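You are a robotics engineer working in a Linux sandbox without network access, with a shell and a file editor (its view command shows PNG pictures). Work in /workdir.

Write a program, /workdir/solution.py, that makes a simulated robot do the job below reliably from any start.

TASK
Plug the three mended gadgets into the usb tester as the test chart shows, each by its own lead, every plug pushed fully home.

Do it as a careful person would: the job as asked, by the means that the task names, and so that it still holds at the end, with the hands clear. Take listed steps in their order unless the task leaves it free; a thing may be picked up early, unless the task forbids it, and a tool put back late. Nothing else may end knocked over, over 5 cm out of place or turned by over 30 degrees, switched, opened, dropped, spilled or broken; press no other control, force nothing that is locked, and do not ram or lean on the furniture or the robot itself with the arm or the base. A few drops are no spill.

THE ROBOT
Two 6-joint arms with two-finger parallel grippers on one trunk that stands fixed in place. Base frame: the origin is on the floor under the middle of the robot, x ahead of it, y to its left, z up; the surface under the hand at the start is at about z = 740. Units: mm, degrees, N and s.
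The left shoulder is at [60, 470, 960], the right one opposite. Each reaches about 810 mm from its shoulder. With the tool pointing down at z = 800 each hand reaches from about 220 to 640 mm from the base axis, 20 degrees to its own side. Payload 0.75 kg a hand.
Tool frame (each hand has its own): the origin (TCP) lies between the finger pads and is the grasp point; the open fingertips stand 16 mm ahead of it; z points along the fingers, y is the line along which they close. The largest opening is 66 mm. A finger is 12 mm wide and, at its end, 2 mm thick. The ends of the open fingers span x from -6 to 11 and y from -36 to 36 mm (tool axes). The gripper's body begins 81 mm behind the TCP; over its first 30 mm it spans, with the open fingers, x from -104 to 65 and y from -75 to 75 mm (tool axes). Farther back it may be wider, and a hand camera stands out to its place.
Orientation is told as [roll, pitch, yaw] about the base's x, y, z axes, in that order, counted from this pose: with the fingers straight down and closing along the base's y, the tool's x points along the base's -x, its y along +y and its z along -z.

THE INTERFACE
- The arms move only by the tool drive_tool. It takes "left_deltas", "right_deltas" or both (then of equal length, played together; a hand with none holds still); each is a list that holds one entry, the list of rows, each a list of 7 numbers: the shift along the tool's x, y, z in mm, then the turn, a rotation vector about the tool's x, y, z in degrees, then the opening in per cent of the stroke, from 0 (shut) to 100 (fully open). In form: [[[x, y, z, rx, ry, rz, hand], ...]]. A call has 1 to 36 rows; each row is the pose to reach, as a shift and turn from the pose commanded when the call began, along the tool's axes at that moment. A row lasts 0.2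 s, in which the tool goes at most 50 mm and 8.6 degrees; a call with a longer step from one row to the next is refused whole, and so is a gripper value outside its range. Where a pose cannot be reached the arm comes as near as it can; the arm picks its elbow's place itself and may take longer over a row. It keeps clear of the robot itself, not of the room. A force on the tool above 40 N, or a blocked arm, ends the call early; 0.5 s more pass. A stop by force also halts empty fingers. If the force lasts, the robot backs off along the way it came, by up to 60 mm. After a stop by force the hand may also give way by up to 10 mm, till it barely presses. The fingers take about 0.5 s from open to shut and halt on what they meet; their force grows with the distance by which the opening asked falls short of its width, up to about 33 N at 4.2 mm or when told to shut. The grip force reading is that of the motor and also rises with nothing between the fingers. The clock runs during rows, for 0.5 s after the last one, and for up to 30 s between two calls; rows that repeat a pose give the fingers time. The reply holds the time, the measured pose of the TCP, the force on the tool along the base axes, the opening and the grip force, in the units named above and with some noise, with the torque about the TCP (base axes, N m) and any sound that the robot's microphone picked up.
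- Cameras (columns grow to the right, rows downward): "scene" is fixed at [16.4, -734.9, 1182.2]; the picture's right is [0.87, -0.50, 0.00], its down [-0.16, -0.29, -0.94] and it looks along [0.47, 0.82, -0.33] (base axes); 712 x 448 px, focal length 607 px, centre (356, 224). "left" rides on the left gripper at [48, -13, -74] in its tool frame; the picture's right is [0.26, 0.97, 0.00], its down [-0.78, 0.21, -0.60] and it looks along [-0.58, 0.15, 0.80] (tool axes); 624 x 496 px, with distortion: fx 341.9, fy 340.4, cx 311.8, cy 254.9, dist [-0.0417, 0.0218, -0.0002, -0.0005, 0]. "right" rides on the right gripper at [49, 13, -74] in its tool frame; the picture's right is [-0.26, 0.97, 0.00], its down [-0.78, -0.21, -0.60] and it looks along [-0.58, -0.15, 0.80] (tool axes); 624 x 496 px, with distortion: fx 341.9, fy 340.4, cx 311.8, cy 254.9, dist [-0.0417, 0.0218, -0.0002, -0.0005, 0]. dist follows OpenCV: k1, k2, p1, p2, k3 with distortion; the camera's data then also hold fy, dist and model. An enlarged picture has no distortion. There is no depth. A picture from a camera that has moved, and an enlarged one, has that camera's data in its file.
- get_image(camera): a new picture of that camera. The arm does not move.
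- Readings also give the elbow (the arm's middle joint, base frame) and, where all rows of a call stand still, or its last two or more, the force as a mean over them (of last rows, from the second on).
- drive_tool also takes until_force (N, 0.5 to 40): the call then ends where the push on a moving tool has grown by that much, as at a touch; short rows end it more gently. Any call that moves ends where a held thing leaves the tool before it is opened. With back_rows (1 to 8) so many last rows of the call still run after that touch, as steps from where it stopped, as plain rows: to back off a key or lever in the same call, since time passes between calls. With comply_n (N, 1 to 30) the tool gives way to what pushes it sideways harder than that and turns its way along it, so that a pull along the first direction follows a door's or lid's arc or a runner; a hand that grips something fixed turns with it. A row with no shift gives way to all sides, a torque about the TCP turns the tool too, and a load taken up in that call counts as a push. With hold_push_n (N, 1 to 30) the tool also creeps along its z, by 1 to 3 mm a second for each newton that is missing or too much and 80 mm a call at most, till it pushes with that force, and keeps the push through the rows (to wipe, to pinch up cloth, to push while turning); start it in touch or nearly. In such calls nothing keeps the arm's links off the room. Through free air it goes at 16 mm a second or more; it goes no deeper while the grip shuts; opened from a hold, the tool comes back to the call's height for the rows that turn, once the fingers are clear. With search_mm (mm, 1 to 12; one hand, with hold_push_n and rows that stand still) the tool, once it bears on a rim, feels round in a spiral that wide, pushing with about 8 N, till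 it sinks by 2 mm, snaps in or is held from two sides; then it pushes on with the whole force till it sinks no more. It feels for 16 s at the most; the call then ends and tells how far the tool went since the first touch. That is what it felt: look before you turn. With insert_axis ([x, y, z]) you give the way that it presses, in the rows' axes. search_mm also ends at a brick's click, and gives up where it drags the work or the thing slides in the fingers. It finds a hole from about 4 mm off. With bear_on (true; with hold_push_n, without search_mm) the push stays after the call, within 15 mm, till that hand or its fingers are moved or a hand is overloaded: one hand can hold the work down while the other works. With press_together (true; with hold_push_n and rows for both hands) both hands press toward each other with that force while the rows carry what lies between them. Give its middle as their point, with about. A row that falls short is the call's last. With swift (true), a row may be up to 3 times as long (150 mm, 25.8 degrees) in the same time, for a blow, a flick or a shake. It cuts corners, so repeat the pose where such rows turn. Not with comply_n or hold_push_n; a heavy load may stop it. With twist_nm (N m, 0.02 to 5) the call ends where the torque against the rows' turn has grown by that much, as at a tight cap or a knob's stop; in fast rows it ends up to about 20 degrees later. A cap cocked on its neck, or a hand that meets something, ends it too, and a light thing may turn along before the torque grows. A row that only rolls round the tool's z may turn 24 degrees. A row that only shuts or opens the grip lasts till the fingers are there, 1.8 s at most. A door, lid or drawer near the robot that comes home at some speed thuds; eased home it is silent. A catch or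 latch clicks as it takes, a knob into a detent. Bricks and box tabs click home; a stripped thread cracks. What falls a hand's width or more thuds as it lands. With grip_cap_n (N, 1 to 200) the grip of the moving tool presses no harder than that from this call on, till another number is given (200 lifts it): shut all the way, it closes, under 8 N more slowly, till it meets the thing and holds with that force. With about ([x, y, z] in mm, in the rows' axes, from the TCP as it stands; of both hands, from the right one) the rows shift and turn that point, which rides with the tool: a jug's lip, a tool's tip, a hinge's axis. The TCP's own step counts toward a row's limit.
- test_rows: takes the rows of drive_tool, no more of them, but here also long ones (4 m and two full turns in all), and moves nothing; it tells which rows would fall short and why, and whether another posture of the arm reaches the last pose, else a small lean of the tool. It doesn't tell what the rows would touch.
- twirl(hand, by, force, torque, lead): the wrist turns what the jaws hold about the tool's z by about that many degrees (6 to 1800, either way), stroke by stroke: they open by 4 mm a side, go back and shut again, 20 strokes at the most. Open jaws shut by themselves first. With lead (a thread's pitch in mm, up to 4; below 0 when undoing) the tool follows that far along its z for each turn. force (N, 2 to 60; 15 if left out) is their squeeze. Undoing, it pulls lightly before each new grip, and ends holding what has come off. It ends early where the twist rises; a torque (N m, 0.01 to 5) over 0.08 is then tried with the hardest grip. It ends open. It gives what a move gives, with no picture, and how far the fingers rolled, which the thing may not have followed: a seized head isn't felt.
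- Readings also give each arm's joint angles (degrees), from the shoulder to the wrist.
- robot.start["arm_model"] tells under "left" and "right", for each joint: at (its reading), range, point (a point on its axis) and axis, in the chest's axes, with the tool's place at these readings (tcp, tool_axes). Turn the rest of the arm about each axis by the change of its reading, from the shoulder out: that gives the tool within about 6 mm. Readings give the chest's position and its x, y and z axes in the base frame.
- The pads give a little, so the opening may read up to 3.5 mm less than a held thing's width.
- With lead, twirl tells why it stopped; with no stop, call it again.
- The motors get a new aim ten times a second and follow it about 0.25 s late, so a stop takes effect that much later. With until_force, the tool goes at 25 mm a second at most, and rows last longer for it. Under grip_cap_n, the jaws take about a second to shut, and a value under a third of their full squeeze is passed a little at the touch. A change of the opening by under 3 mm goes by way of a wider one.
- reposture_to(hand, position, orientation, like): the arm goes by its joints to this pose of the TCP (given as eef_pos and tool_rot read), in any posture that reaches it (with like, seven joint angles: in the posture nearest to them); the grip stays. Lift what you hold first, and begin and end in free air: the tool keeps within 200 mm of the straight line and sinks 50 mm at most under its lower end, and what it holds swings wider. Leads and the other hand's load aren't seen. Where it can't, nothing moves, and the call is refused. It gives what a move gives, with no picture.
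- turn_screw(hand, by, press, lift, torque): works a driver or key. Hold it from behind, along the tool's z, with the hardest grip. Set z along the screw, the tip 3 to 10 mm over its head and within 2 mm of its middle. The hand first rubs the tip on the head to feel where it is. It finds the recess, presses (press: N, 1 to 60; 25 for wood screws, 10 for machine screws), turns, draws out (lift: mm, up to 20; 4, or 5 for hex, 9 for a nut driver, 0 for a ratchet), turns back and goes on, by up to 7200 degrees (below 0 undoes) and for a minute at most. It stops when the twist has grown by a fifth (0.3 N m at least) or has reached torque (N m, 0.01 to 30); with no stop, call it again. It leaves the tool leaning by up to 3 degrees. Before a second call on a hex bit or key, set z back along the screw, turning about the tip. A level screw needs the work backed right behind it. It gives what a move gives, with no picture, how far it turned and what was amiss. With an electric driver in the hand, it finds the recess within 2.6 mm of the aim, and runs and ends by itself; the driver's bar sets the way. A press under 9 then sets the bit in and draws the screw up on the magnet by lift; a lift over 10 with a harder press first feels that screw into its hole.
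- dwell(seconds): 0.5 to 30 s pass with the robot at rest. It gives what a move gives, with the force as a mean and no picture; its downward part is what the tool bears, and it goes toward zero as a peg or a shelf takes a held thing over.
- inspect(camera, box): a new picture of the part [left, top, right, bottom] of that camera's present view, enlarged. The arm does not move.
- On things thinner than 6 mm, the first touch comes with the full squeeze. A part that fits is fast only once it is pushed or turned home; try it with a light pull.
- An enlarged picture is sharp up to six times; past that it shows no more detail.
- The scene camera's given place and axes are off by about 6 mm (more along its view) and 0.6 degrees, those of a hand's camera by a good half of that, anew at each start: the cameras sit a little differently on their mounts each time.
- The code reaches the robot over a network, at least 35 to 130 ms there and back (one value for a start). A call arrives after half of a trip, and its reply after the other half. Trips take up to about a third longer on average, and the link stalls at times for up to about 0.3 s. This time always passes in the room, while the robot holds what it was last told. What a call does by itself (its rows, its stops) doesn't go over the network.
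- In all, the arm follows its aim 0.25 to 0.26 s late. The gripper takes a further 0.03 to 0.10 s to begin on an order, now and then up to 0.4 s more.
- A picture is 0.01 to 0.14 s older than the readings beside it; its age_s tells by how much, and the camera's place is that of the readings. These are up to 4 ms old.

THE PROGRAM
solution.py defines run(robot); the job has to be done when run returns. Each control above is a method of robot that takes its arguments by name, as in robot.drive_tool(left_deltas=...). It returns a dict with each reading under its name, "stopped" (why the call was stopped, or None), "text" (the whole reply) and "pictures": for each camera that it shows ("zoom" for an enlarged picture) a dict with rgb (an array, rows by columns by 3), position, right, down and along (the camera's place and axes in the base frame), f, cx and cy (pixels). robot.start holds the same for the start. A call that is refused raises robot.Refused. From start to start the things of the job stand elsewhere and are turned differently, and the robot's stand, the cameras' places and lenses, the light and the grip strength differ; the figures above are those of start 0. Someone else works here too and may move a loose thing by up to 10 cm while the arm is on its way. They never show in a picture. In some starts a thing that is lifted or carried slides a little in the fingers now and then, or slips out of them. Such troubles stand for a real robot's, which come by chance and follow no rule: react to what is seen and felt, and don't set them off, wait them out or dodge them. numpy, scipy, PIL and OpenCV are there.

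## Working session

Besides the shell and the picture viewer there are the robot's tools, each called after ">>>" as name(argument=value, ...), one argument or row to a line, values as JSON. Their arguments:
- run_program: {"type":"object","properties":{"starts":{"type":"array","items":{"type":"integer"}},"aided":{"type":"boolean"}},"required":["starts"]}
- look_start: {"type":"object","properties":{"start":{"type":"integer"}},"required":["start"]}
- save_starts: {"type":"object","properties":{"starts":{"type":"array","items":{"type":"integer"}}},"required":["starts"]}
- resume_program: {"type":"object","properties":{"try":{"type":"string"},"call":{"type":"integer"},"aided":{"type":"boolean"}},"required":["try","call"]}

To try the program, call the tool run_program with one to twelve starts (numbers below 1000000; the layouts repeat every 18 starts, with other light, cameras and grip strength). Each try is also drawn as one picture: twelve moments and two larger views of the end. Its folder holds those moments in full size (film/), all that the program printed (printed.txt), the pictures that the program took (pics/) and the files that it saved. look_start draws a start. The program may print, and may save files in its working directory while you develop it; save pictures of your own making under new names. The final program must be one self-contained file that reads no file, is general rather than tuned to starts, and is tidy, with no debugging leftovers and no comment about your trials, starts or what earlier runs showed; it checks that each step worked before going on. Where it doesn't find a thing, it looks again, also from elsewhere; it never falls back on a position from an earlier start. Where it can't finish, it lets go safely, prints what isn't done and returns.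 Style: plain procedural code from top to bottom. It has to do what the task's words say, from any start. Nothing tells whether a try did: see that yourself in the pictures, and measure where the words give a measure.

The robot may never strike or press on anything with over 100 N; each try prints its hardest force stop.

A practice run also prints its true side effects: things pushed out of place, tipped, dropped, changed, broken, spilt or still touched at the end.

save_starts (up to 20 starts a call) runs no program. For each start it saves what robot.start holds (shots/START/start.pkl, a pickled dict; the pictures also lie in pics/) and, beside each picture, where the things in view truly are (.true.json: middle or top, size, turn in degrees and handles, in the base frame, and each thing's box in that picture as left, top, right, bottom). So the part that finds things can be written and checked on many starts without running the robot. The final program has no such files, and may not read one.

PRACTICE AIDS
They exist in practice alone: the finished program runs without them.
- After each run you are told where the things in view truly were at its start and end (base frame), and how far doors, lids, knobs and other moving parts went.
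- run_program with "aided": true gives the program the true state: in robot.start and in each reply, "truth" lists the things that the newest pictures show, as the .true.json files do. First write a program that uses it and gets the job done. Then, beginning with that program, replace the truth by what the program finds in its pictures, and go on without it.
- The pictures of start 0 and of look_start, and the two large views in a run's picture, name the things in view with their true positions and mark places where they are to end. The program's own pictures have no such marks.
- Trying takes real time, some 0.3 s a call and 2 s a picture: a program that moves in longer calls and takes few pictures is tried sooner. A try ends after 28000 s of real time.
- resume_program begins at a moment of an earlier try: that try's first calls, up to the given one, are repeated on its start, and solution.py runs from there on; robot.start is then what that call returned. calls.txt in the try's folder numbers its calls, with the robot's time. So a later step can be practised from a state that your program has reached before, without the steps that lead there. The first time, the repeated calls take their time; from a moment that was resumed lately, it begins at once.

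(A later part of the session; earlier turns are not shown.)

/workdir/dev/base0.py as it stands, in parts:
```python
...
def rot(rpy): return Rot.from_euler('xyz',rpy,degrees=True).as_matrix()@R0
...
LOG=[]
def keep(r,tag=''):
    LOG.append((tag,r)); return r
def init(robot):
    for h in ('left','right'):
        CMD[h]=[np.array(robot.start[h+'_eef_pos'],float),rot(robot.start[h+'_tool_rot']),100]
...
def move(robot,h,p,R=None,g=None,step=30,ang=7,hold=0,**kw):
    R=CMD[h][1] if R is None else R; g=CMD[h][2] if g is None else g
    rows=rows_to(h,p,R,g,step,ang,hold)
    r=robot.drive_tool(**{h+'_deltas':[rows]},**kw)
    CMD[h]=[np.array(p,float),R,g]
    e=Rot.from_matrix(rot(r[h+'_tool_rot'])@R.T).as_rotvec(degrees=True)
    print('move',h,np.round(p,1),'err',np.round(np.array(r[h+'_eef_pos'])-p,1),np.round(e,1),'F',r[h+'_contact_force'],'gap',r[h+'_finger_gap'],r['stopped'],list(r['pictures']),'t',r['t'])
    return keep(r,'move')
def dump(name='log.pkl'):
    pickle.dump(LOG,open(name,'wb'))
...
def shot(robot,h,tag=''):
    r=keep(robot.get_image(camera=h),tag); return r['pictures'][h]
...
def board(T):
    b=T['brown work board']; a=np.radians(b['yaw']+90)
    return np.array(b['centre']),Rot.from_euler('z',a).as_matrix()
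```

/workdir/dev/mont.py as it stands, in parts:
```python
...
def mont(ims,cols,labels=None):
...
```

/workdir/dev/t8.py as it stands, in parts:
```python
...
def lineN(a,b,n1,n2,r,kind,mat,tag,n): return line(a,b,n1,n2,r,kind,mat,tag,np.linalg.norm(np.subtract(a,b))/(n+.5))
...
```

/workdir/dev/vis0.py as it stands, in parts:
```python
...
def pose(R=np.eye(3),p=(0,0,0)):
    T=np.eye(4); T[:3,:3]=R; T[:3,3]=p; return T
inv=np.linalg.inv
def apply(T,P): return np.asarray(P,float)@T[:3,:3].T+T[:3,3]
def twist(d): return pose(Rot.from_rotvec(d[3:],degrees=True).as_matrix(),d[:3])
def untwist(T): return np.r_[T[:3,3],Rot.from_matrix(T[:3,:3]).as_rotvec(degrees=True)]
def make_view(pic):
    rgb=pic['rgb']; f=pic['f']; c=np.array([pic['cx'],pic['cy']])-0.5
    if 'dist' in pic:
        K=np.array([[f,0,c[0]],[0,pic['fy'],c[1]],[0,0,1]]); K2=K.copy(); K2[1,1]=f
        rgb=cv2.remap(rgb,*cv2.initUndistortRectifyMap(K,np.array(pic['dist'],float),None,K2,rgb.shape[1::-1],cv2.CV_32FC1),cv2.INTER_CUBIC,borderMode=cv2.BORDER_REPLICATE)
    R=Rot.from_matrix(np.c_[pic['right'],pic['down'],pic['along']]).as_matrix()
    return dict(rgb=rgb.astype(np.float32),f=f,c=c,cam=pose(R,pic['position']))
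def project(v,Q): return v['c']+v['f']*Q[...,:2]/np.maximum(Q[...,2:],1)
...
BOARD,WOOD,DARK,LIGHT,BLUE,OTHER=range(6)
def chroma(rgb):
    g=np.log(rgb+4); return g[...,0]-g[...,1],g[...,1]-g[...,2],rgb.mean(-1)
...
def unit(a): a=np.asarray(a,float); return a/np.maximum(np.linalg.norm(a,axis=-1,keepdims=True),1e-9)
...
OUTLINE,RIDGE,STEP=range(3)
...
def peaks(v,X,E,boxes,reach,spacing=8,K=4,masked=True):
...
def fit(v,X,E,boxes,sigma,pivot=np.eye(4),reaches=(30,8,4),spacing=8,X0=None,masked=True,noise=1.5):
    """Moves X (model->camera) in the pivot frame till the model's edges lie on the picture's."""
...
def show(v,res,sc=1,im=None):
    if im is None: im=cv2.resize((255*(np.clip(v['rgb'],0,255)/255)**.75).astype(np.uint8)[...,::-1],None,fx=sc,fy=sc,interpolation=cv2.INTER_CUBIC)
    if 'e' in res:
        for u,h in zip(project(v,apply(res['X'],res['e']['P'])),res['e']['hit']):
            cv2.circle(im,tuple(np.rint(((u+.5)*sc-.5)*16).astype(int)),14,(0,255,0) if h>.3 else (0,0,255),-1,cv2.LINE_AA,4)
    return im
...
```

View /workdir/v/a.png

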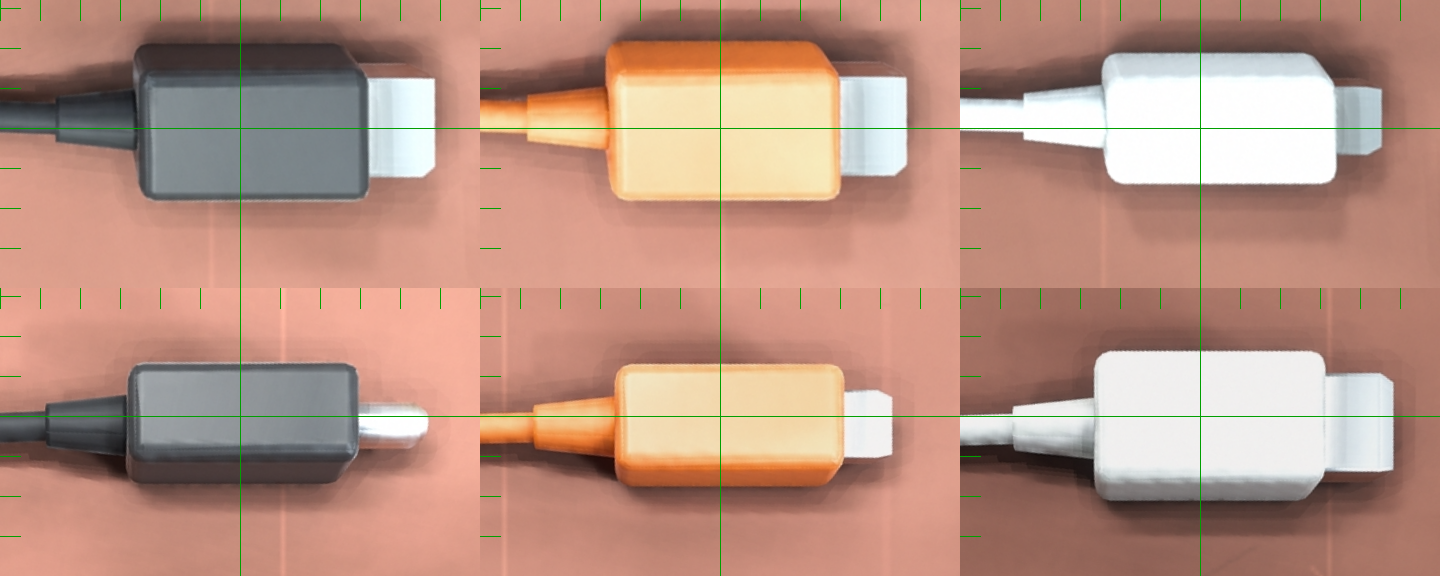

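```bash
cd /workdir
cat > dev/t10.py <<'EOF'
import sys,pickle,json,time; sys.path.insert(0,'dev')
from vis0 import *; from mont import mont; from base0 import rot
from scipy.optimize import least_squares
from t8 import lineN
p0=np.array([3.5,1.,15, 8.5,9.5,-10,  3.5,0,15, -5,0,15,  -5,0,15,-9.5,0,-10])
def model(p,gap):
    E=[]
    for s in (-1,1):
        q=p.reshape(-1,3)*[1,s,1]+[0,s*gap/2,0]; n=(1,0,-1)
        E+=[lineN(q[0]+(q[1]-q[0])*.08,q[1],n,(0.3,s,.6),0,STEP,DARK,1,30),lineN(q[2]+(q[3]-q[2])*.2,q[2]+(q[3]-q[2])*.8,(0,-s,0),(0,0,1),0,STEP,DARK,2,10),lineN(q[4]+(q[5]-q[4])*.1,q[5],(0,-s,0),(-1,0,0),0,STEP,DARK,3,30)]
    E=np.vstack(E); return np.c_[E,np.arange(len(E))]
V=[]
for i in range(18):
    s=pickle.load(open(f'shots/{i}/start.pkl','rb'))
    for h in ('left','right'):
        v=make_view(s['pictures'][h]); X0=inv(v['cam'])@pose(rot(s[h+'_tool_rot']),s[h+'_eef_pos'])
        f=fit(v,X0,model(p0,66),None,[3,3,3,.3,.3,.3],reaches=(30,10),spacing=3); V.append([f['X'],v,X0,h])
p=p0.copy()
for reach in (10,6,4,3):
    E=model(p,66); obs=[]
    for X,v,X0,h in V:
        e=peaks(v,X,E,None,reach,3); g=e['good']*np.exp(-.5*(e['off']/reach)**2); k=g.argmax(1); ok=g.max(1)>.4
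        obs.append((e['E'][ok,16].astype(int),(e['uv']+e['n']*e['off'][np.arange(len(k)),k][:,None])[ok],e['n'][ok]))
    def res(x):
        P=model(x[:18],66)[:,:3]; d=x[18:].reshape(-1,6)
        return np.concatenate([((project(V[i][1],apply(twist(d[i])@V[i][2],P[idx]))-t)*n).sum(1) for i,(idx,t,n) in enumerate(obs)]+[(d/[3,3,4,.33,.33,.33]).ravel(),(x[:18]-p0)/np.tile([5,5,5],6)*[1,1,1,1,1,50,1,1,1,1,500,1,1,500,1,1,500,50]])
    s=least_squares(res,np.r_[p,np.concatenate([untwist(X@inv(X0)) for X,v,X0,h in V])],loss='soft_l1',f_scale=1,max_nfev=8)
    p=s.x[:18]; d=s.x[18:].reshape(-1,6)
    for i in range(36): V[i][0]=twist(d[i])@V[i][2]
    print(np.round(p,2).tolist(),np.sqrt(np.mean(s.fun**2)))
print(d.mean(0).round(2),d.std(0).round(2))
for h in ('left','right'):
    T=np.array([inv(X)[:3,3] for X,v,X0,k in V if k==h]); T0=np.array([inv(X0)[:3,3] for X,v,X0,k in V if k==h]); print(h,T.mean(0).round(2),T.std(0).round(2),T0.mean(0).round(2),T0.std(0).round(2),(T-T0).std(0).round(2))
print(np.round([inv(V[i][0])[:3,3]-inv(V[i][2])[:3,3] for i in (2,3)],1))
ims=[]
for i in (0,3,8,13):
    X,v,X0,h=V[i]; ims.append(show(v,fit(v,X,model(p,66),None,[.01]*6,reaches=(3,),spacing=3),2)[280:680,280:960])
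cv2.imwrite('v/a.png',mont(ims,2))
EOF
time python3 dev/t10.py
```

```text
[5.0, -2.52, 14.82, 7.96, 11.89, -10.3, 3.11, 1.22, 16.5, -5.38, 0.0, 13.35, -4.92, -0.01, 15.44, -9.72, 0.1, -9.99] 1.9055770877925307
[5.3, -3.48, 14.52, 8.41, 10.9, -10.07, 3.24, 0.99, 16.03, -5.33, -0.0, 12.86, -4.96, -0.01, 15.51, -9.58, 0.05, -10.0] 1.4577480734140624
[6.07, -4.91, 13.74, 9.96, 6.71, -10.01, 3.74, 0.71, 14.67, -5.43, 0.0, 12.93, -5.0, -0.0, 15.22, -9.34, -0.03, -9.99] 1.1268979529574359
[10.32, -4.53, 13.2, 14.84, 5.53, -10.02, 3.68, 0.16, 14.6, -7.59, -0.0, 14.68, -1.72, -0.01, 15.16, -5.99, 0.1, -9.96] 1.0432720866090068
[-0.11  1.02 -0.45  0.61 -0.07 -0.08] [2.16 3.05 3.12 1.94 0.34 1.25]
left [ 50.17 -12.2  -73.25] [2.92 1.91 3.87] [ 48.71 -12.71 -74.94] [0.64 0.81 0.26] [2.85 1.9  3.85]
right [ 48.54  12.08 -74.22] [2.11 1.7  3.14] [ 48.67  12.82 -74.61] [0.28 0.43 0.17] [2.   1.8  3.18]
[[ 3.2  2.4  2.2]
 [ 3.4 -3.   4.3]]
real	0m31.625s
user	0m36.126s
sys	0m0.880s
```

View /workdir/v/a.png

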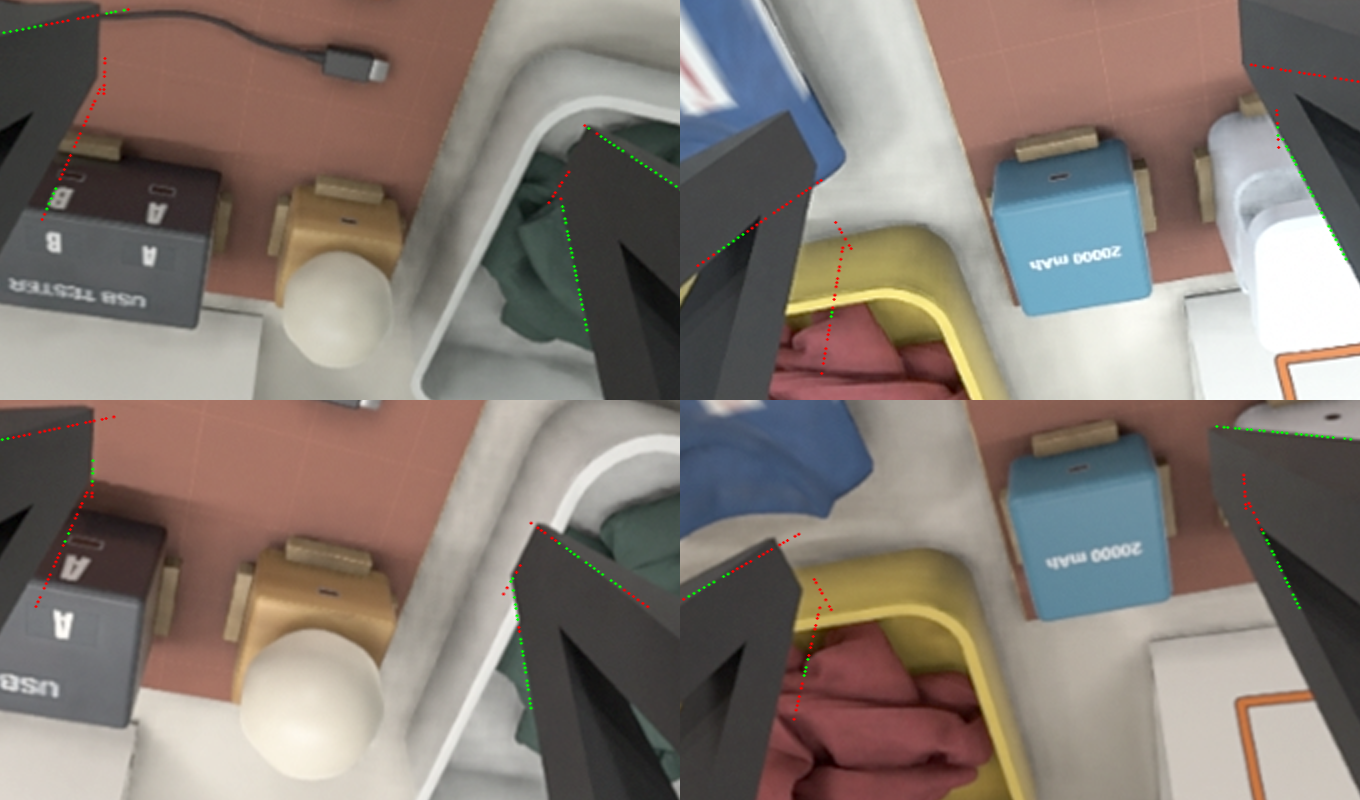

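```bash
cd /workdir; cat > dev/t11.py <<'EOF'
import sys,pickle,json,time; sys.path.insert(0,'dev')
from vis0 import *; from mont import mont; from base0 import rot
ims=[]
for h in ('left','right'):
    M=[]
    for i in range(18):
        s=pickle.load(open(f'shots/{i}/start.pkl','rb')); v=make_view(s['pictures'][h])
        a,b,L=chroma(v['rgb']); M.append((L<62)&(abs(a)<.2))
        if i<1: print(untwist(inv(pose(rot(s[h+'_tool_rot']),s[h+'_eef_pos']))@v['cam']).round(2))
    m=np.mean(M,0); im=cv2.resize(cv2.cvtColor((m*255).astype(np.uint8),cv2.COLOR_GRAY2BGR),None,fx=2,fy=2)
    cs,_=cv2.findContours((cv2.GaussianBlur(m,(0,0),.8)>.52).astype(np.uint8),cv2.RETR_EXTERNAL,cv2.CHAIN_APPROX_NONE)
    for c in cs:
        if len(c)>200:
            q=cv2.approxPolyDP(c,2,True)[:,0]; print(h,[p.tolist() for p in q if p[1]<420 and 60<p[0]<570]); cv2.polylines(im,[q*2],True,(0,255,0))
    ims.append(im[280:680,280:960])
cv2.imwrite('v/a.png',mont(ims,2))
EOF
python3 dev/t11.py
```

```text
[ 48.3  -11.86 -74.95 -31.11 -23.95  72.43]
left [[421, 215], [413, 228], [410, 248], [418, 301], [421, 305], [519, 396], [489, 340], [496, 340], [504, 350], [508, 346], [516, 354], [522, 355], [522, 358], [525, 357], [556, 384], [465, 232], [446, 225], [439, 219]]
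left [[184, 157], [155, 162], [119, 159], [117, 162], [87, 410], [90, 397], [97, 388], [99, 372], [104, 369], [102, 366], [106, 358], [113, 352], [110, 348], [117, 343], [119, 334], [124, 331], [123, 326], [137, 305], [148, 281], [153, 277], [157, 264], [163, 261], [164, 251], [171, 243], [173, 244], [172, 239], [179, 229], [177, 225], [181, 222], [182, 212], [195, 192], [196, 171], [190, 169], [190, 161]]
[ 48.66  13.13 -74.5  -25.64 -33.34 100.85]
right [[200, 219], [178, 219], [176, 223], [73, 374], [122, 332], [124, 334], [118, 358], [86, 418], [188, 344], [208, 256], [209, 237]]
right [[422, 162], [422, 183], [447, 240], [476, 290], [479, 301], [523, 383], [530, 404], [543, 168], [525, 163], [492, 166], [489, 163], [464, 162], [464, 159]]
```

View /workdir/v/a.png

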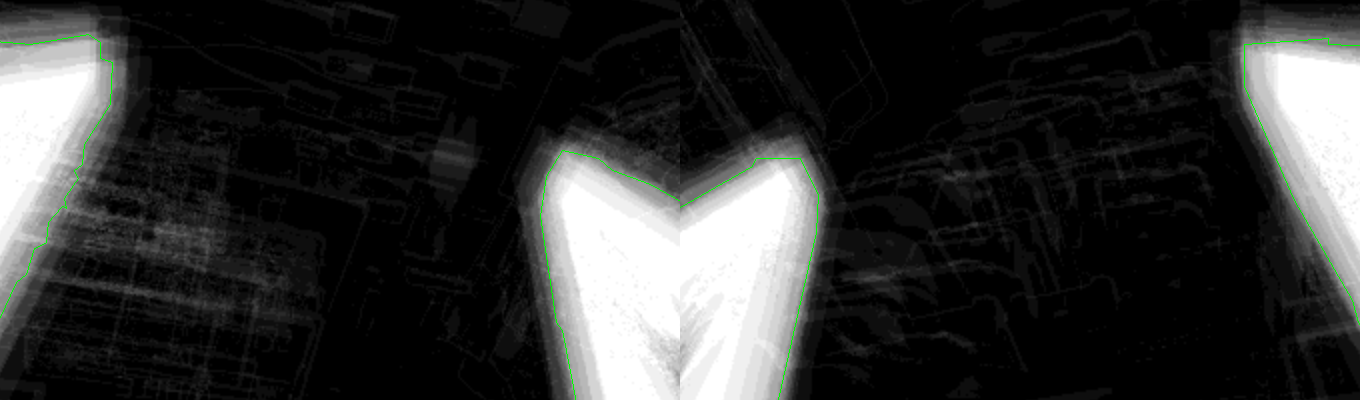

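```bash
cd /workdir; cat > dev/t12.py <<'EOF'
import sys; sys.path.insert(0,'dev')
from vis0 import *
from scipy.optimize import least_squares
v=dict(f=341.9,c=np.array([311.3,254.4]))
R=Rot.from_rotvec([-31.1,-24.05,72.5],degrees=True).as_matrix()
def res(x):
    r=[]
    c1=x[:3]; N=np.array([x[3],0,x[4]]); F=np.array([x[5],0,x[6]]); O=np.array([x[7],x[8],-10]); G=np.array([x[9],0,-10])
    pr=lambda P,s,g,c: project(v,(P*[1,s,1]+[0,s*g/2,0]-c)@R)
    c0=np.array([48.7,-12.75,-74.8])
    for P,s,g,c,u in [(N,-1,66,c0,(199,159)),(N,1,66,c0,(421,214)),(F,-1,66,c0,(199,186)),(F,1,66,c0,(409,238)),(N,-1,66.3,c1,(203,174)),(N,1,66.3,c1,(415,225)),(N,-1,14.7,c1,(289,194)),(N,1,14.7,c1,(338,207)),(F,-1,66.3,c1,(204,201)),(F,1,66.3,c1,(402,246)),(F,1,14.7,c1,(328,226))]:
        r+=list((pr(P,s,g,c)-u)*(.3 if c is c0 else 1))
    for A,B,s,g,u in [(N,O,-1,66.3,(0,205)),(N,O,1,66.3,(560,308)),(N,O,-1,14.7,(130,252)),(N,O,1,14.7,(470,295)),(F,G,-1,66.3,(53,495)),(F,G,1,66.3,(451,495)),(F,G,1,14.7,(346,495))]:
        a,b=pr(A,s,g,c1),pr(B,s,g,c1); t=unit(b-a); r.append(((u-a)@[t[1],-t[0]])*.3)
    return np.array(r)
s=least_squares(res,[48,-12,-75,4,15,-5,15,8,9,-9]); print(s.x.round(2),s.fun.round(1))
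EOF
python3 dev/t12.py
```

```text
[ 54.25 -13.14 -77.76   7.38  14.95  -2.3   17.22  13.09  11.09  -5.05] [ 0.5  0.3  0.8  0.   0.5  0.6 -0.1 -0.6 -0.   0.3  0.1 -0.4  1.5  1.1
 -0.6 -0.8 -1.4 -1.2 -0.8 -1.4  0.1  2.2  0.9  0.1 -0.   1.  -2.7 -4.3
  4.1]
```

```bash
cd /workdir; python3 - <<'EOF'
s=open('dev/t10.py').read()
s=s.replace("p0=np.array([3.5,1.,15, 8.5,9.5,-10,  3.5,0,15, -5,0,15,  -5,0,15,-9.5,0,-10])","p0=np.array([7.4,0.,15, 13.1,11,-10,  7.4,0,15, -2.3,0,17,  -2.3,0,17,-5,0,-10])")
s=s.replace("f=fit(v,X0,model(p0,66),None,[3,3,3,.3,.3,.3],reaches=(30,10),spacing=3); V.append([f['X'],v,X0,h])","f=fit(v,X0,model(p0,66),None,[3,3,3,.05,.05,.05],reaches=(36,12),spacing=3); V.append([f['X'],v,X0,h])")
s=s.replace("(d/[3,3,4,.33,.33,.33]).ravel()","(d/[3,3,4,.2,.2,.2]).ravel()").replace("loss='soft_l1',f_scale=1,","")
s=s.replace("((project(V[i][1],apply(twist(d[i])@V[i][2],P[idx]))-t)*n).sum(1) for","np.tanh(((project(V[i][1],apply(twist(d[i])@V[i][2],P[idx]))-t)*n).sum(1)/reach*2)*reach/2*.6 for").replace("(10,6,4,3)","(10,6,4,3,3)")
open('dev/t10.py','w').write(s)
EOF
time python3 dev/t10.py
```

```text
[8.77, 3.96, 12.34, 14.16, 10.97, -10.01, 7.31, -0.96, 13.93, -0.46, -0.0, 16.02, -0.46, -0.01, 24.96, -6.03, 0.01, -10.01] 0.7409272039878425
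[8.88, 1.14, 14.45, 14.2, 10.61, -10.0, 7.12, -0.71, 13.45, -5.74, -0.0, 15.07, -1.18, -0.01, 13.34, -6.08, 0.01, -10.0] 0.5293148033014472
[8.66, -0.84, 17.02, 14.41, 9.99, -10.0, 6.51, -1.33, 12.28, -9.25, -0.0, 14.24, -0.7, -0.0, 17.48, -5.84, 0.01, -10.0] 0.3810718547353527
[8.57, 0.62, 15.55, 14.1, 10.69, -10.0, 6.47, -1.67, 12.14, -0.87, 0.0, 13.03, -1.33, -0.0, 14.71, -6.02, 0.0, -10.0] 0.3279416770943581
[8.79, 0.4, 15.3, 14.12, 10.66, -10.0, 6.98, -1.09, 12.67, -5.19, -0.0, 13.12, -0.89, -0.0, 17.04, -5.96, 0.0, -10.0] 0.29679337747869844
[-0.53 -0.1  -0.27 -0.01 -0.02 -0.01] [1.95 2.06 3.66 0.04 0.05 0.15]
left [ 48.98 -11.55 -74.92] [2.95 1.85 2.81] [ 48.71 -12.71 -74.94] [0.64 0.81 0.26] [3.05 1.89 2.9 ]
right [ 48.27  12.57 -74.31] [2.39 1.79 3.23] [ 48.67  12.82 -74.61] [0.28 0.43 0.17] [2.41 2.03 3.25]
[[ 6.2 -1.4 -3.4]
 [-4.6 -0.7 -2.5]]
real	0m50.170s
user	0m59.265s
sys	0m0.839s
```

View /workdir/v/a.png

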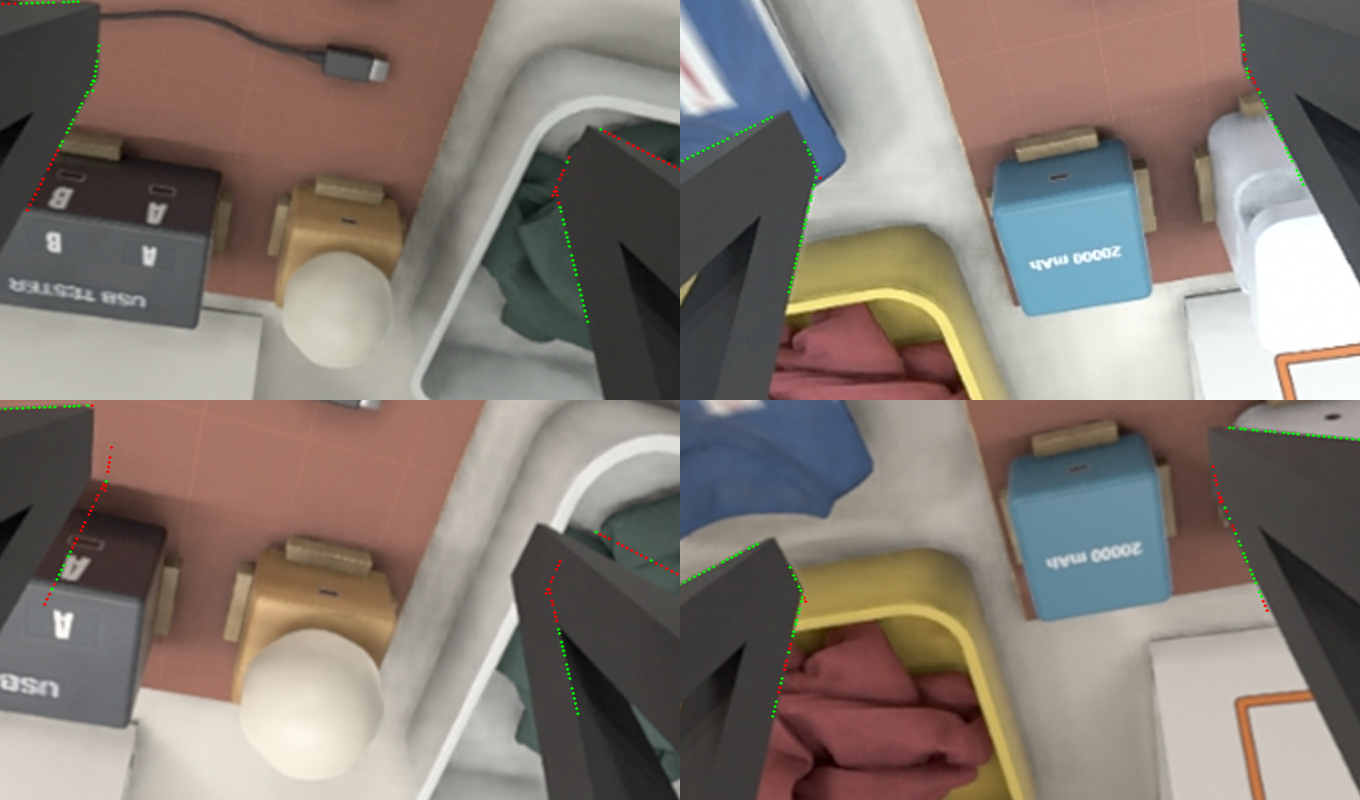

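```bash
cd /workdir; cat > dev/e3.py <<'EOF'
def run(robot):
    init(robot)
    T={t['name']:t for t in robot.start['truth']}
    b,B=board(T)
    W=lambda *p: b+B@np.array(p,float)
    import io,contextlib
    with contextlib.redirect_stdout(io.StringIO()):
      move(robot,'right',[330,-330,1000],rot([0,0,0]))
      for h,y in (('left',150),('right',-130)):
        move(robot,h,W(-90,y,120),rot([0,0,0]))
        for g in (100,55,22):
            move(robot,h,W(-80,y,50),rot([0,0,0]),g=g,hold=2); shot(robot,h,f'fing{g}')
        move(robot,h,W(-20,y-10,50),rot([0,-35,0]),g=100)
        keep(None,'ident')
        p=W(0,y-10,45); move(robot,h,p); LOG[-1]=(('id',p),LOG[-1][1])
        for ax in range(3):
            for s in [2,4,6,8,10,8,6,4,2,0,-2,-4,-6,-8,-10,-8,-6,-4,-2,0]:
                q=p+s*np.eye(3)[ax]; move(robot,h,q); LOG[-1]=(('id',q),LOG[-1][1])
        move(robot,h,p+[0,0,30]); move(robot,h,p); LOG[-1]=(('id',p),LOG[-1][1])
        for k in range(8): keep(robot.dwell(seconds=1),('id',p))
        shot(robot,h,'pitched')
        move(robot,h,W(-60,y,120))
        if h=='left': move(robot,h,[330,330,1000],rot([0,0,0]))
    LOG.append(('start',robot.start))
    dump()
EOF
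cat dev/base0.py dev/e3.py > solution.py
```

```text
(no output)
```

>>> run_program(
  starts=[1,2,4,14],
  aided=true,
)

```text
start 1: the program ran to its end; ended at 145 s after 164 calls; force stops 0; side effects: none; picture: runs/004_start1/film.png
truly, at the start (base frame, mm): white lead middle [317.0, 24.0, 754.0]; white small plug middle [319.0, 219.0, 757.0], turned -1.0 degrees; white usb plug middle [315.0, -173.0, 757.0], turned 179.0 degrees; orange lead middle [366.0, -7.0, 754.0]; orange usb plug middle [369.0, 205.0, 757.0], turned -1.0 degrees; orange small plug middle [364.0, -217.0, 757.0], turned 179.0 degrees; black lead middle [416.0, 13.0, 754.0]; black usb plug middle [419.0, 209.0, 757.0], turned -1.0 degrees; black round plug middle [414.0, -184.0, 758.0], turned 179.0 degrees; blue battery pack middle [544.0, -225.0, 778.0], turned -91.0 degrees; pocket bug zapper middle [545.0, -104.0, 804.0], turned -91.0 degrees; folded blue shirt middle [391.0, -425.0, 771.0], turned -89.0 degrees; folded blue shirt middle [390.0, -433.0, 750.0], turned -91.0 degrees; brown work board middle [451.0, 2.0, 752.0], turned -91.0 degrees; usb tester middle [547.0, 63.0, 787.0], turned -91.0 degrees; wooden night light middle [544.0, 229.0, 806.0], turned -91.0 degrees
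truly, at the end (base frame, mm): white lead middle [317.0, 24.0, 754.0]; white small plug middle [319.0, 219.0, 757.0], turned -1.0 degrees; white usb plug middle [315.0, -173.0, 757.0], turned 179.0 degrees; orange lead middle [366.0, -7.0, 754.0]; orange usb plug middle [369.0, 205.0, 757.0], turned -1.0 degrees; orange small plug middle [364.0, -217.0, 757.0], turned 179.0 degrees; black lead middle [416.0, 13.0, 754.0]; black usb plug middle [419.0, 209.0, 757.0], turned -1.0 degrees; black round plug middle [414.0, -184.0, 758.0], turned 179.0 degrees; pocket bug zapper middle [545.0, -104.0, 804.0], turned -91.0 degrees; brown work board middle [451.0, 2.0, 752.0], turned -91.0 degrees; blue battery pack middle [544.0, -225.0, 778.0], turned -91.0 degrees; usb tester middle [547.0, 63.0, 787.0], turned -91.0 degrees; green football shirt middle [502.0, 417.0, 776.0]; wooden night light middle [544.0, 229.0, 806.0], turned -91.0 degrees; white wash tub middle [500.0, 415.0, 775.0], turned -90.0 degrees

start 2: the program ran to its end; ended at 148 s after 164 calls; force stops 0; side effects: none; picture: runs/004_start2/film.png
truly, at the start (base frame, mm): white lead middle [274.0, -38.0, 754.0]; white small plug middle [273.0, 158.0, 757.0], turned 0.0 degrees; white usb plug middle [276.0, -234.0, 757.0], turned -180.0 degrees; orange lead middle [324.0, -67.0, 754.0]; orange usb plug middle [323.0, 144.0, 757.0], turned 0.0 degrees; orange small plug middle [326.0, -277.0, 757.0], turned -180.0 degrees; black lead middle [374.0, -47.0, 754.0]; black usb plug middle [373.0, 150.0, 757.0], turned 0.0 degrees; black round plug middle [376.0, -244.0, 758.0], turned -180.0 degrees; wooden night light middle [498.0, 172.0, 806.0], turned -90.0 degrees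; usb tester middle [504.0, 6.0, 787.0], turned -90.0 degrees; brown work board middle [410.0, -57.0, 752.0], turned -90.0 degrees; pocket bug zapper middle [505.0, -161.0, 804.0], turned -90.0 degrees; blue battery pack middle [506.0, -282.0, 778.0], turned -90.0 degrees; folded blue shirt middle [341.0, -475.0, 771.0], turned -89.0 degrees; folded blue shirt middle [340.0, -483.0, 750.0], turned -91.0 degrees
truly, at the end (base frame, mm): white lead middle [274.0, -38.0, 754.0]; white small plug middle [273.0, 158.0, 757.0], turned 0.0 degrees; white usb plug middle [276.0, -234.0, 757.0], turned -180.0 degrees; orange lead middle [324.0, -67.0, 754.0]; orange usb plug middle [323.0, 144.0, 757.0], turned 0.0 degrees; orange small plug middle [326.0, -277.0, 757.0], turned -180.0 degrees; black lead middle [374.0, -47.0, 754.0]; black usb plug middle [373.0, 150.0, 757.0], turned 0.0 degrees; black round plug middle [376.0, -244.0, 758.0], turned -180.0 degrees; pocket bug zapper middle [505.0, -161.0, 804.0], turned -90.0 degrees; brown work board middle [410.0, -57.0, 752.0], turned -90.0 degrees; blue battery pack middle [506.0, -282.0, 778.0], turned -90.0 degrees; green football shirt middle [452.0, 367.0, 776.0]; usb tester middle [504.0, 6.0, 787.0], turned -90.0 degrees; white wash tub middle [450.0, 365.0, 775.0], turned -90.0 degrees; folded blue shirt middle [341.0, -475.0, 771.0], turned -89.0 degrees

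start 4: the program ran to its end; ended at 155 s after 164 calls; force stops 0; side effects: none; picture: runs/004_start4/film.png
truly, at the start (base frame, mm): white lead middle [289.0, -133.0, 754.0]; white small plug middle [293.0, 63.0, 757.0], turned -1.0 degrees; white usb plug middle [285.0, -329.0, 757.0], turned 179.0 degrees; orange lead middle [338.0, -164.0, 754.0]; orange usb plug middle [343.0, 48.0, 757.0], turned -1.0 degrees; orange small plug middle [335.0, -374.0, 757.0], turned 179.0 degrees; black lead middle [388.0, -144.0, 754.0]; black usb plug middle [393.0, 52.0, 757.0], turned -1.0 degrees; black round plug middle [385.0, -341.0, 758.0], turned 179.0 degrees; wooden night light middle [518.0, 71.0, 806.0], turned -91.0 degrees; usb tester middle [520.0, -95.0, 787.0], turned -91.0 degrees; folded blue shirt middle [391.0, -575.0, 771.0], turned -89.0 degrees; blue battery pack middle [514.0, -383.0, 778.0], turned -91.0 degrees; brown work board middle [424.0, -155.0, 752.0], turned -91.0 degrees; pocket bug zapper middle [517.0, -262.0, 804.0], turned -91.0 degrees; folded blue shirt middle [390.0, -583.0, 750.0], turned -91.0 degrees
truly, at the end (base frame, mm): white lead middle [289.0, -133.0, 754.0]; white small plug middle [293.0, 63.0, 757.0], turned -1.0 degrees; white usb plug middle [285.0, -329.0, 757.0], turned 179.0 degrees; orange lead middle [338.0, -164.0, 754.0]; orange usb plug middle [343.0, 48.0, 757.0], turned -1.0 degrees; orange small plug middle [335.0, -374.0, 757.0], turned 179.0 degrees; black lead middle [388.0, -144.0, 754.0]; black usb plug middle [393.0, 52.0, 757.0], turned -1.0 degrees; black round plug middle [385.0, -341.0, 758.0], turned 179.0 degrees; pocket bug zapper middle [517.0, -262.0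, 804.0], turned -91.0 degrees; brown work board middle [424.0, -155.0, 752.0], turned -91.0 degrees; blue battery pack middle [514.0, -383.0, 778.0], turned -91.0 degrees; usb tester middle [520.0, -95.0, 787.0], turned -91.0 degrees; green football shirt middle [502.0, 267.0, 776.0]; white wash tub middle [500.0, 265.0, 775.0], turned -90.0 degrees; folded blue shirt middle [391.0, -575.0, 771.0], turned -89.0 degrees

start 14: the program ran to its end; ended at 159 s after 164 calls; force stops 0; side effects: none; picture: runs/004_start14/film.png
truly, at the start (base frame, mm): white lead middle [369.0, 62.0, 754.0]; white small plug middle [366.0, 257.0, 757.0], turned 1.0 degrees; white usb plug middle [371.0, -135.0, 757.0], turned -179.0 degrees; orange lead middle [419.0, 32.0, 754.0]; orange usb plug middle [416.0, 244.0, 757.0], turned 1.0 degrees; orange small plug middle [422.0, -178.0, 757.0], turned -179.0 degrees; black lead middle [468.0, 53.0, 754.0]; black usb plug middle [466.0, 249.0, 757.0], turned 1.0 degrees; black round plug middle [472.0, -144.0, 758.0], turned -179.0 degrees; folded blue shirt middle [441.0, -375.0, 771.0], turned -89.0 degrees; pocket bug zapper middle [601.0, -60.0, 804.0], turned -89.0 degrees; brown work board middle [504.0, 43.0, 752.0], turned -89.0 degrees; blue battery pack middle [602.0, -181.0, 778.0], turned -89.0 degrees; folded blue shirt middle [440.0, -383.0, 750.0], turned -91.0 degrees; usb tester middle [598.0, 107.0, 787.0], turned -89.0 degrees; wooden night light middle [591.0, 273.0, 806.0], turned -89.0 degrees
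truly, at the end (base frame, mm): white lead middle [369.0, 62.0, 754.0]; white small plug middle [366.0, 257.0, 757.0], turned 1.0 degrees; orange usb plug middle [416.0, 244.0, 757.0], turned 1.0 degrees; orange small plug middle [422.0, -178.0, 757.0], turned -179.0 degrees; black lead middle [468.0, 53.0, 754.0]; black usb plug middle [466.0, 249.0, 757.0], turned 1.0 degrees; black round plug middle [472.0, -144.0, 758.0], turned -179.0 degrees; pocket bug zapper middle [601.0, -60.0, 804.0], turned -89.0 degrees; brown work board middle [504.0, 43.0, 752.0], turned -89.0 degrees; blue battery pack middle [602.0, -181.0, 778.0], turned -89.0 degrees; usb tester middle [598.0, 107.0, 787.0], turned -89.0 degrees; folded blue shirt middle [441.0, -375.0, 771.0], turned -89.0 degrees; folded blue shirt middle [440.0, -383.0, 750.0], turned -91.0 degrees; wooden night light middle [591.0, 273.0, 806.0], turned -89.0 degrees; green football shirt middle [552.0, 467.0, 776.0]; white wash tub middle [550.0, 465.0, 775.0], turned -90.0 degrees
```

```bash
cd /workdir; ls runs
```

```text
002_start1
003_start1
004_start1
004_start14
004_start2
004_start4
```

```bash
cd /workdir; cat > dev/t13.py <<'EOF'
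import sys,pickle; sys.path.insert(0,'dev')
from vis0 import *; from base0 import rot
import warnings
L=pickle.load(open('runs/004_start1/log.pkl','rb'))
st=L[-1][1]
def fk(m,q):
    T=np.eye(4)
    for p,a,x,x0 in zip(m['point'],m['axis'],q,m['at']):
        R=Rot.from_rotvec(unit(a)*(x-x0),degrees=True).as_matrix(); T=T@pose(R,p-R@p)
    return pose(p=st['chest position'])@T@pose(Rot.from_matrix(np.array(m['tool_axes']).T).as_matrix(),m['tcp'])
def ik(m,T,q):
    q=np.array(q,float)
    for _ in range(5):
        F=fk(m,q); J=np.array([untwist(inv(F)@fk(m,q+.01*e))/.01 for e in np.eye(7)]).T
        q+=np.linalg.lstsq(J,untwist(inv(F)@T),rcond=1e-6)[0]
    return q
h='left';n=0
for tag,r in L:
    if tag=='pitched': break
    if isinstance(tag,tuple):
        m=st['arm_model'][h]; T=pose(rot(r[h+'_tool_rot']),r[h+'_eef_pos']); q=ik(m,T,r[h+'_joint angles']); qc=ik(m,pose(rot([0,-35,0]),tag[1]),q)
        if n==0: p0=tag[1]; print(r[h+'_joint angles'],q.round(1))
        n+=1
        print(np.round(tag[1]-p0).astype(int),np.round(r[h+'_eef_pos']-p0,1),np.round(np.delete(q-qc,2),2),r[h+'_contact_force'])
EOF
python3 dev/t13.py
```

```text
[50.0, 34.1, 0.0, 101.2, -53.9, 32.8, 93.5] [ 49.9  34.   -0.  101.2 -53.9  32.7  93.4]
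[0 0 0] [-3.8  0.2  1.1] [ 0.33 -0.48  0.57  0.28  0.18  0.15] [-4.6, 3.7, 2.5]
[2 0 0] [-2.6 -2.2  1.6] [ 0.55 -0.45  0.37  0.48  0.19 -0.07] [-4.7, 4.9, 2.0]
[4 0 0] [ 0.4 -2.3  1.3] [ 0.46 -0.31  0.18  0.54  0.17 -0.22] [-5.0, 4.0, 1.5]
[6 0 0] [ 1.9 -1.9  1.9] [ 0.46 -0.46  0.26  0.81  0.27 -0.39] [-4.1, 4.6, 1.3]
[8 0 0] [ 3.6 -1.3  1.6] [ 0.44 -0.51  0.44  0.64  0.18 -0.21] [-4.5, 4.1, 2.0]
[10  0  0] [ 5.8 -2.6  1.1] [ 0.5  -0.33  0.22  0.7   0.15 -0.23] [-4.3, 5.1, 1.4]
[8 0 0] [ 5.8 -2.6  1. ] [ 0.33 -0.11 -0.21  0.95  0.27 -0.67] [-1.1, 0.6, 1.0]
[6 0 0] [ 6.1 -2.   0.8] [ 0.08  0.1  -0.57  1.15  0.32 -1.1 ] [-0.4, -0.1, 0.2]
[4 0 0] [ 6.  -1.9  0.8] [-0.13  0.24 -0.87  1.33  0.26 -1.24] [2.0, -0.4, 0.6]
[2 0 0] [ 4.  -2.2 -0.3] [-0.04  0.45 -0.95  0.99  0.33 -0.84] [2.3, -3.0, -0.4]
[0 0 0] [ 2.1 -1.2 -1.6] [-0.16  0.58 -0.96  1.23  0.33 -1.16] [3.5, -4.1, -2.1]
[-2  0  0] [-0.9 -1.2 -3.3] [-0.05  0.76 -0.93  1.17  0.4  -1.01] [4.2, -3.3, -1.6]
[-4  0  0] [-3.3  1.  -5.5] [-0.15  0.89 -0.63  0.85  0.33 -0.73] [4.4, -4.7, -2.5]
[-6  0  0] [-6.2  0.1 -6.5] [-0.05  0.99 -0.63  0.89  0.2  -0.8 ] [4.8, -5.5, -3.9]
[-8  0  0] [-8.   0.5 -6.2] [-0.09  0.95 -0.62  0.94  0.25 -0.8 ] [4.8, -5.2, -3.6]
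[-10   0   0] [-9.6  0.5 -6.8] [-0.13  1.07 -0.69  0.88  0.19 -0.77] [5.1, -4.4, -3.4]
[-8  0  0] [-9.7  0.4 -6.6] [ 0.09  0.86 -0.32  0.7   0.18 -0.28] [1.9, -2.3, -3.0]
[-6  0  0] [-10.    0.2  -6.6] [ 0.32  0.69 -0.03  0.74  0.25 -0.49] [-1.6, 1.4, -2.4]
[-4  0  0] [-8.8  0.6 -6. ] [ 0.37  0.51  0.18  0.71  0.28 -0.24] [-2.6, 1.9, -1.4]
[-2  0  0] [-6.7 -0.5 -4.4] [ 0.46  0.35  0.15  0.54  0.3  -0.18] [-3.2, 2.4, -0.5]
[0 0 0] [-4.  -0.7 -3. ] [ 0.36  0.19  0.1   0.79  0.23 -0.48] [-2.6, 2.5, -0.6]
[0 2 0] [-3.5 -0.5 -2.8] [ 0.44  0.35 -0.28  1.06  0.3  -0.75] [0.0, -1.2, -1.3]
[0 4 0] [-1.6  0.3 -2.3] [ 0.37  0.55 -0.77  1.25  0.4  -1.01] [2.3, -3.5, -1.9]
[0 6 0] [-2.6  1.7 -4.2] [ 0.49  0.77 -0.75  1.14  0.29 -1.05] [3.6, -4.6, -1.9]
[0 8 0] [-2.7  4.1 -5.5] [ 0.47  0.93 -0.77  1.16  0.29 -1.03] [3.7, -4.8, -2.4]
[ 0 10  0] [-2.9  6.1 -6.4] [ 0.49  1.07 -0.85  1.3   0.36 -1.11] [3.7, -4.6, -3.4]
[0 8 0] [-2.9  6.2 -6.4] [ 0.32  0.84 -0.34  0.71  0.05 -0.7 ] [1.9, -3.0, -3.3]
[0 6 0] [-3.2  6.6 -6.3] [ 0.17  0.64 -0.01  0.74  0.1  -0.63] [-0.6, 1.1, -1.9]
[0 4 0] [-2.8  6.5 -5.7] [ 0.    0.45  0.22  0.7   0.11 -0.39] [-2.0, 2.6, -1.7]
[0 2 0] [-1.6  5.4 -4.1] [-0.18  0.2   0.39  0.4  -0.07 -0.07] [-1.8, 3.3, -0.9]
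[0 0 0] [-0.   2.4 -1.7] [-0.25  0.08  0.02  0.81  0.1  -0.52] [-3.0, 3.4, 0.2]
[ 0 -2  0] [-0.2  0.  -0.1] [-0.2  -0.14  0.09  0.8   0.12 -0.53] [-3.1, 4.3, 0.8]
[ 0 -4  0] [-0.1 -2.7  1.6] [-0.11 -0.31  0.09  0.64  0.2  -0.23] [-3.3, 5.5, 1.1]
[ 0 -6  0] [ 0.2 -5.   1.3] [-0.12 -0.21 -0.02  0.65  0.21 -0.25] [-3.7, 5.2, 1.7]
[ 0 -8  0] [-0.1 -6.4  1.8] [-0.18 -0.39  0.15  0.83  0.11 -0.53] [-3.2, 5.1, 1.3]
[  0 -10   0] [-0.  -8.9  0.9] [-0.15 -0.21  0.03  0.75  0.1  -0.42] [-3.9, 4.2, 2.2]
[ 0 -8  0] [ 0.2 -9.3  1.1] [ 0.03  0.03 -0.51  1.12  0.38 -0.71] [-0.8, -0.3, 1.4]
[ 0 -6  0] [  0.7 -10.1   1.2] [ 0.18  0.27 -0.98  1.21  0.39 -0.92] [1.2, -2.4, 0.8]
[ 0 -4  0] [-0.9 -8.4 -0.9] [ 0.33  0.42 -0.77  0.98  0.22 -0.96] [2.5, -3.1, -0.2]
[ 0 -2  0] [-1.7 -6.1 -3. ] [ 0.41  0.66 -0.75  0.87  0.29 -0.84] [3.3, -3.4, -1.0]
[0 0 0] [-1.5 -3.6 -4.4] [ 0.37  0.86 -0.83  0.92  0.33 -0.96] [3.4, -5.0, -2.5]
[0 0 2] [-1.6 -3.5 -4.5] [ 0.33  1.1  -0.81  0.77  0.1  -0.67] [3.6, -5.0, -3.6]
[0 0 4] [-1.9 -3.3 -3.6] [ 0.36  1.22 -0.75  0.55  0.07 -0.3 ] [3.9, -5.5, -5.3]
[0 0 6] [-2.1 -2.9 -2.2] [ 0.36  1.3  -0.79  0.7   0.2  -0.32] [3.2, -4.4, -4.2]
[0 0 8] [-2.3 -3.   0.5] [ 0.36  1.16 -0.7   0.74  0.13 -0.37] [3.2, -4.6, -3.8]
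[ 0  0 10] [-2.1 -2.7  2.2] [ 0.33  1.2  -0.7   0.69  0.15 -0.26] [2.4, -4.4, -3.7]
[0 0 8] [-1.9 -2.8  2.4] [ 0.33  0.92 -0.68  0.82  0.25 -0.55] [3.8, -4.0, -1.7]
[0 0 6] [-1.6 -3.2  2.7] [ 0.33  0.66 -0.7   0.99  0.33 -0.82] [3.4, -3.7, -1.7]
[0 0 4] [-1.  -3.7  3.1] [ 0.3   0.36 -0.64  0.9   0.22 -0.8 ] [1.9, -3.1, 0.2]
[0 0 2] [-0.8 -3.9  3.2] [ 0.3   0.09 -0.6   1.01  0.25 -0.99] [0.7, -1.8, 2.1]
[0 0 0] [-0.5 -4.5  3.7] [ 0.32 -0.19 -0.66  1.24  0.37 -1.32] [-1.6, 1.2, 2.7]
[ 0  0 -2] [-0.1 -4.3  2. ] [ 0.29 -0.21 -0.64  1.07  0.37 -1.04] [-0.8, 0.7, 2.9]
[ 0  0 -4] [-0.1 -4.5 -0.3] [ 0.28 -0.19 -0.61  1.    0.23 -0.96] [-0.3, 1.8, 2.5]
[ 0  0 -6] [-0.1 -4.4 -2.4] [ 0.27 -0.19 -0.58  0.97  0.2  -0.94] [-0.3, 0.8, 3.0]
[ 0  0 -8] [-0.1 -4.4 -4.3] [ 0.29 -0.19 -0.62  1.03  0.29 -0.91] [-1.4, -0.1, 2.9]
[  0   0 -10] [ 0.2 -4.3 -5.8] [ 0.25 -0.25 -0.64  1.14  0.31 -1.07] [-0.3, 0.7, 2.1]
[ 0  0 -8] [-0.1 -4.2 -6.2] [ 0.25  0.05 -0.64  0.94  0.15 -0.6 ] [-0.2, -0.5, 1.0]
[ 0  0 -6] [-0.6 -3.7 -6.5] [ 0.27  0.31 -0.61  0.76  0.13 -0.39] [0.3, -0.8, -0.9]
[ 0  0 -4] [-1.2 -3.  -6.8] [ 0.25  0.54 -0.56  0.79  0.07 -0.55] [1.5, -1.1, -2.1]
[ 0  0 -2] [-1.7 -2.4 -7.3] [ 0.28  0.87 -0.67  0.9   0.25 -0.53] [1.4, -1.1, -3.3]
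[0 0 0] [-2.  -1.9 -7.7] [ 0.26  1.14 -0.63  0.69  0.13 -0.39] [1.1, -2.2, -4.2]
[0 0 0] [ 0.2 -4.2  5.9] [ 0.23 -0.47 -0.63  1.35  0.4  -1.26] [0.9, 0.0, 2.5]
[0 0 0] [ 0.3 -4.1  5.7] [ 0.27 -0.41 -0.64  1.12  0.5  -1.02] [-0.4, -1.0, 2.6]
[0 0 0] [ 0.2 -3.9  5.4] [ 0.24 -0.42 -0.54  1.    0.37 -0.98] [-0.2, 0.6, 2.1]
[0 0 0] [-0.1 -3.8  5. ] [ 0.24 -0.41 -0.52  1.14  0.34 -1.08] [-0.2, 0.6, 2.9]
[0 0 0] [-0.1 -3.6  4.7] [ 0.22 -0.39 -0.48  1.06  0.3  -1.01] [1.5, -1.5, 2.0]
[0 0 0] [-0.2 -3.5  4.5] [ 0.25 -0.35 -0.51  1.06  0.41 -0.98] [0.8, 0.6, 2.5]
[0 0 0] [-0.1 -3.4  4.3] [ 0.23 -0.32 -0.5   1.02  0.38 -0.95] [-0.4, 0.2, 1.8]
[0 0 0] [-0.2 -3.2  4.1] [ 0.22 -0.32 -0.44  0.95  0.34 -0.87] [1.1, -0.2, 2.1]
[0 0 0] [-0.2 -3.1  3.9] [ 0.17 -0.33 -0.43  1.12  0.25 -1.14] [0.5, 0.2, 3.2]
```

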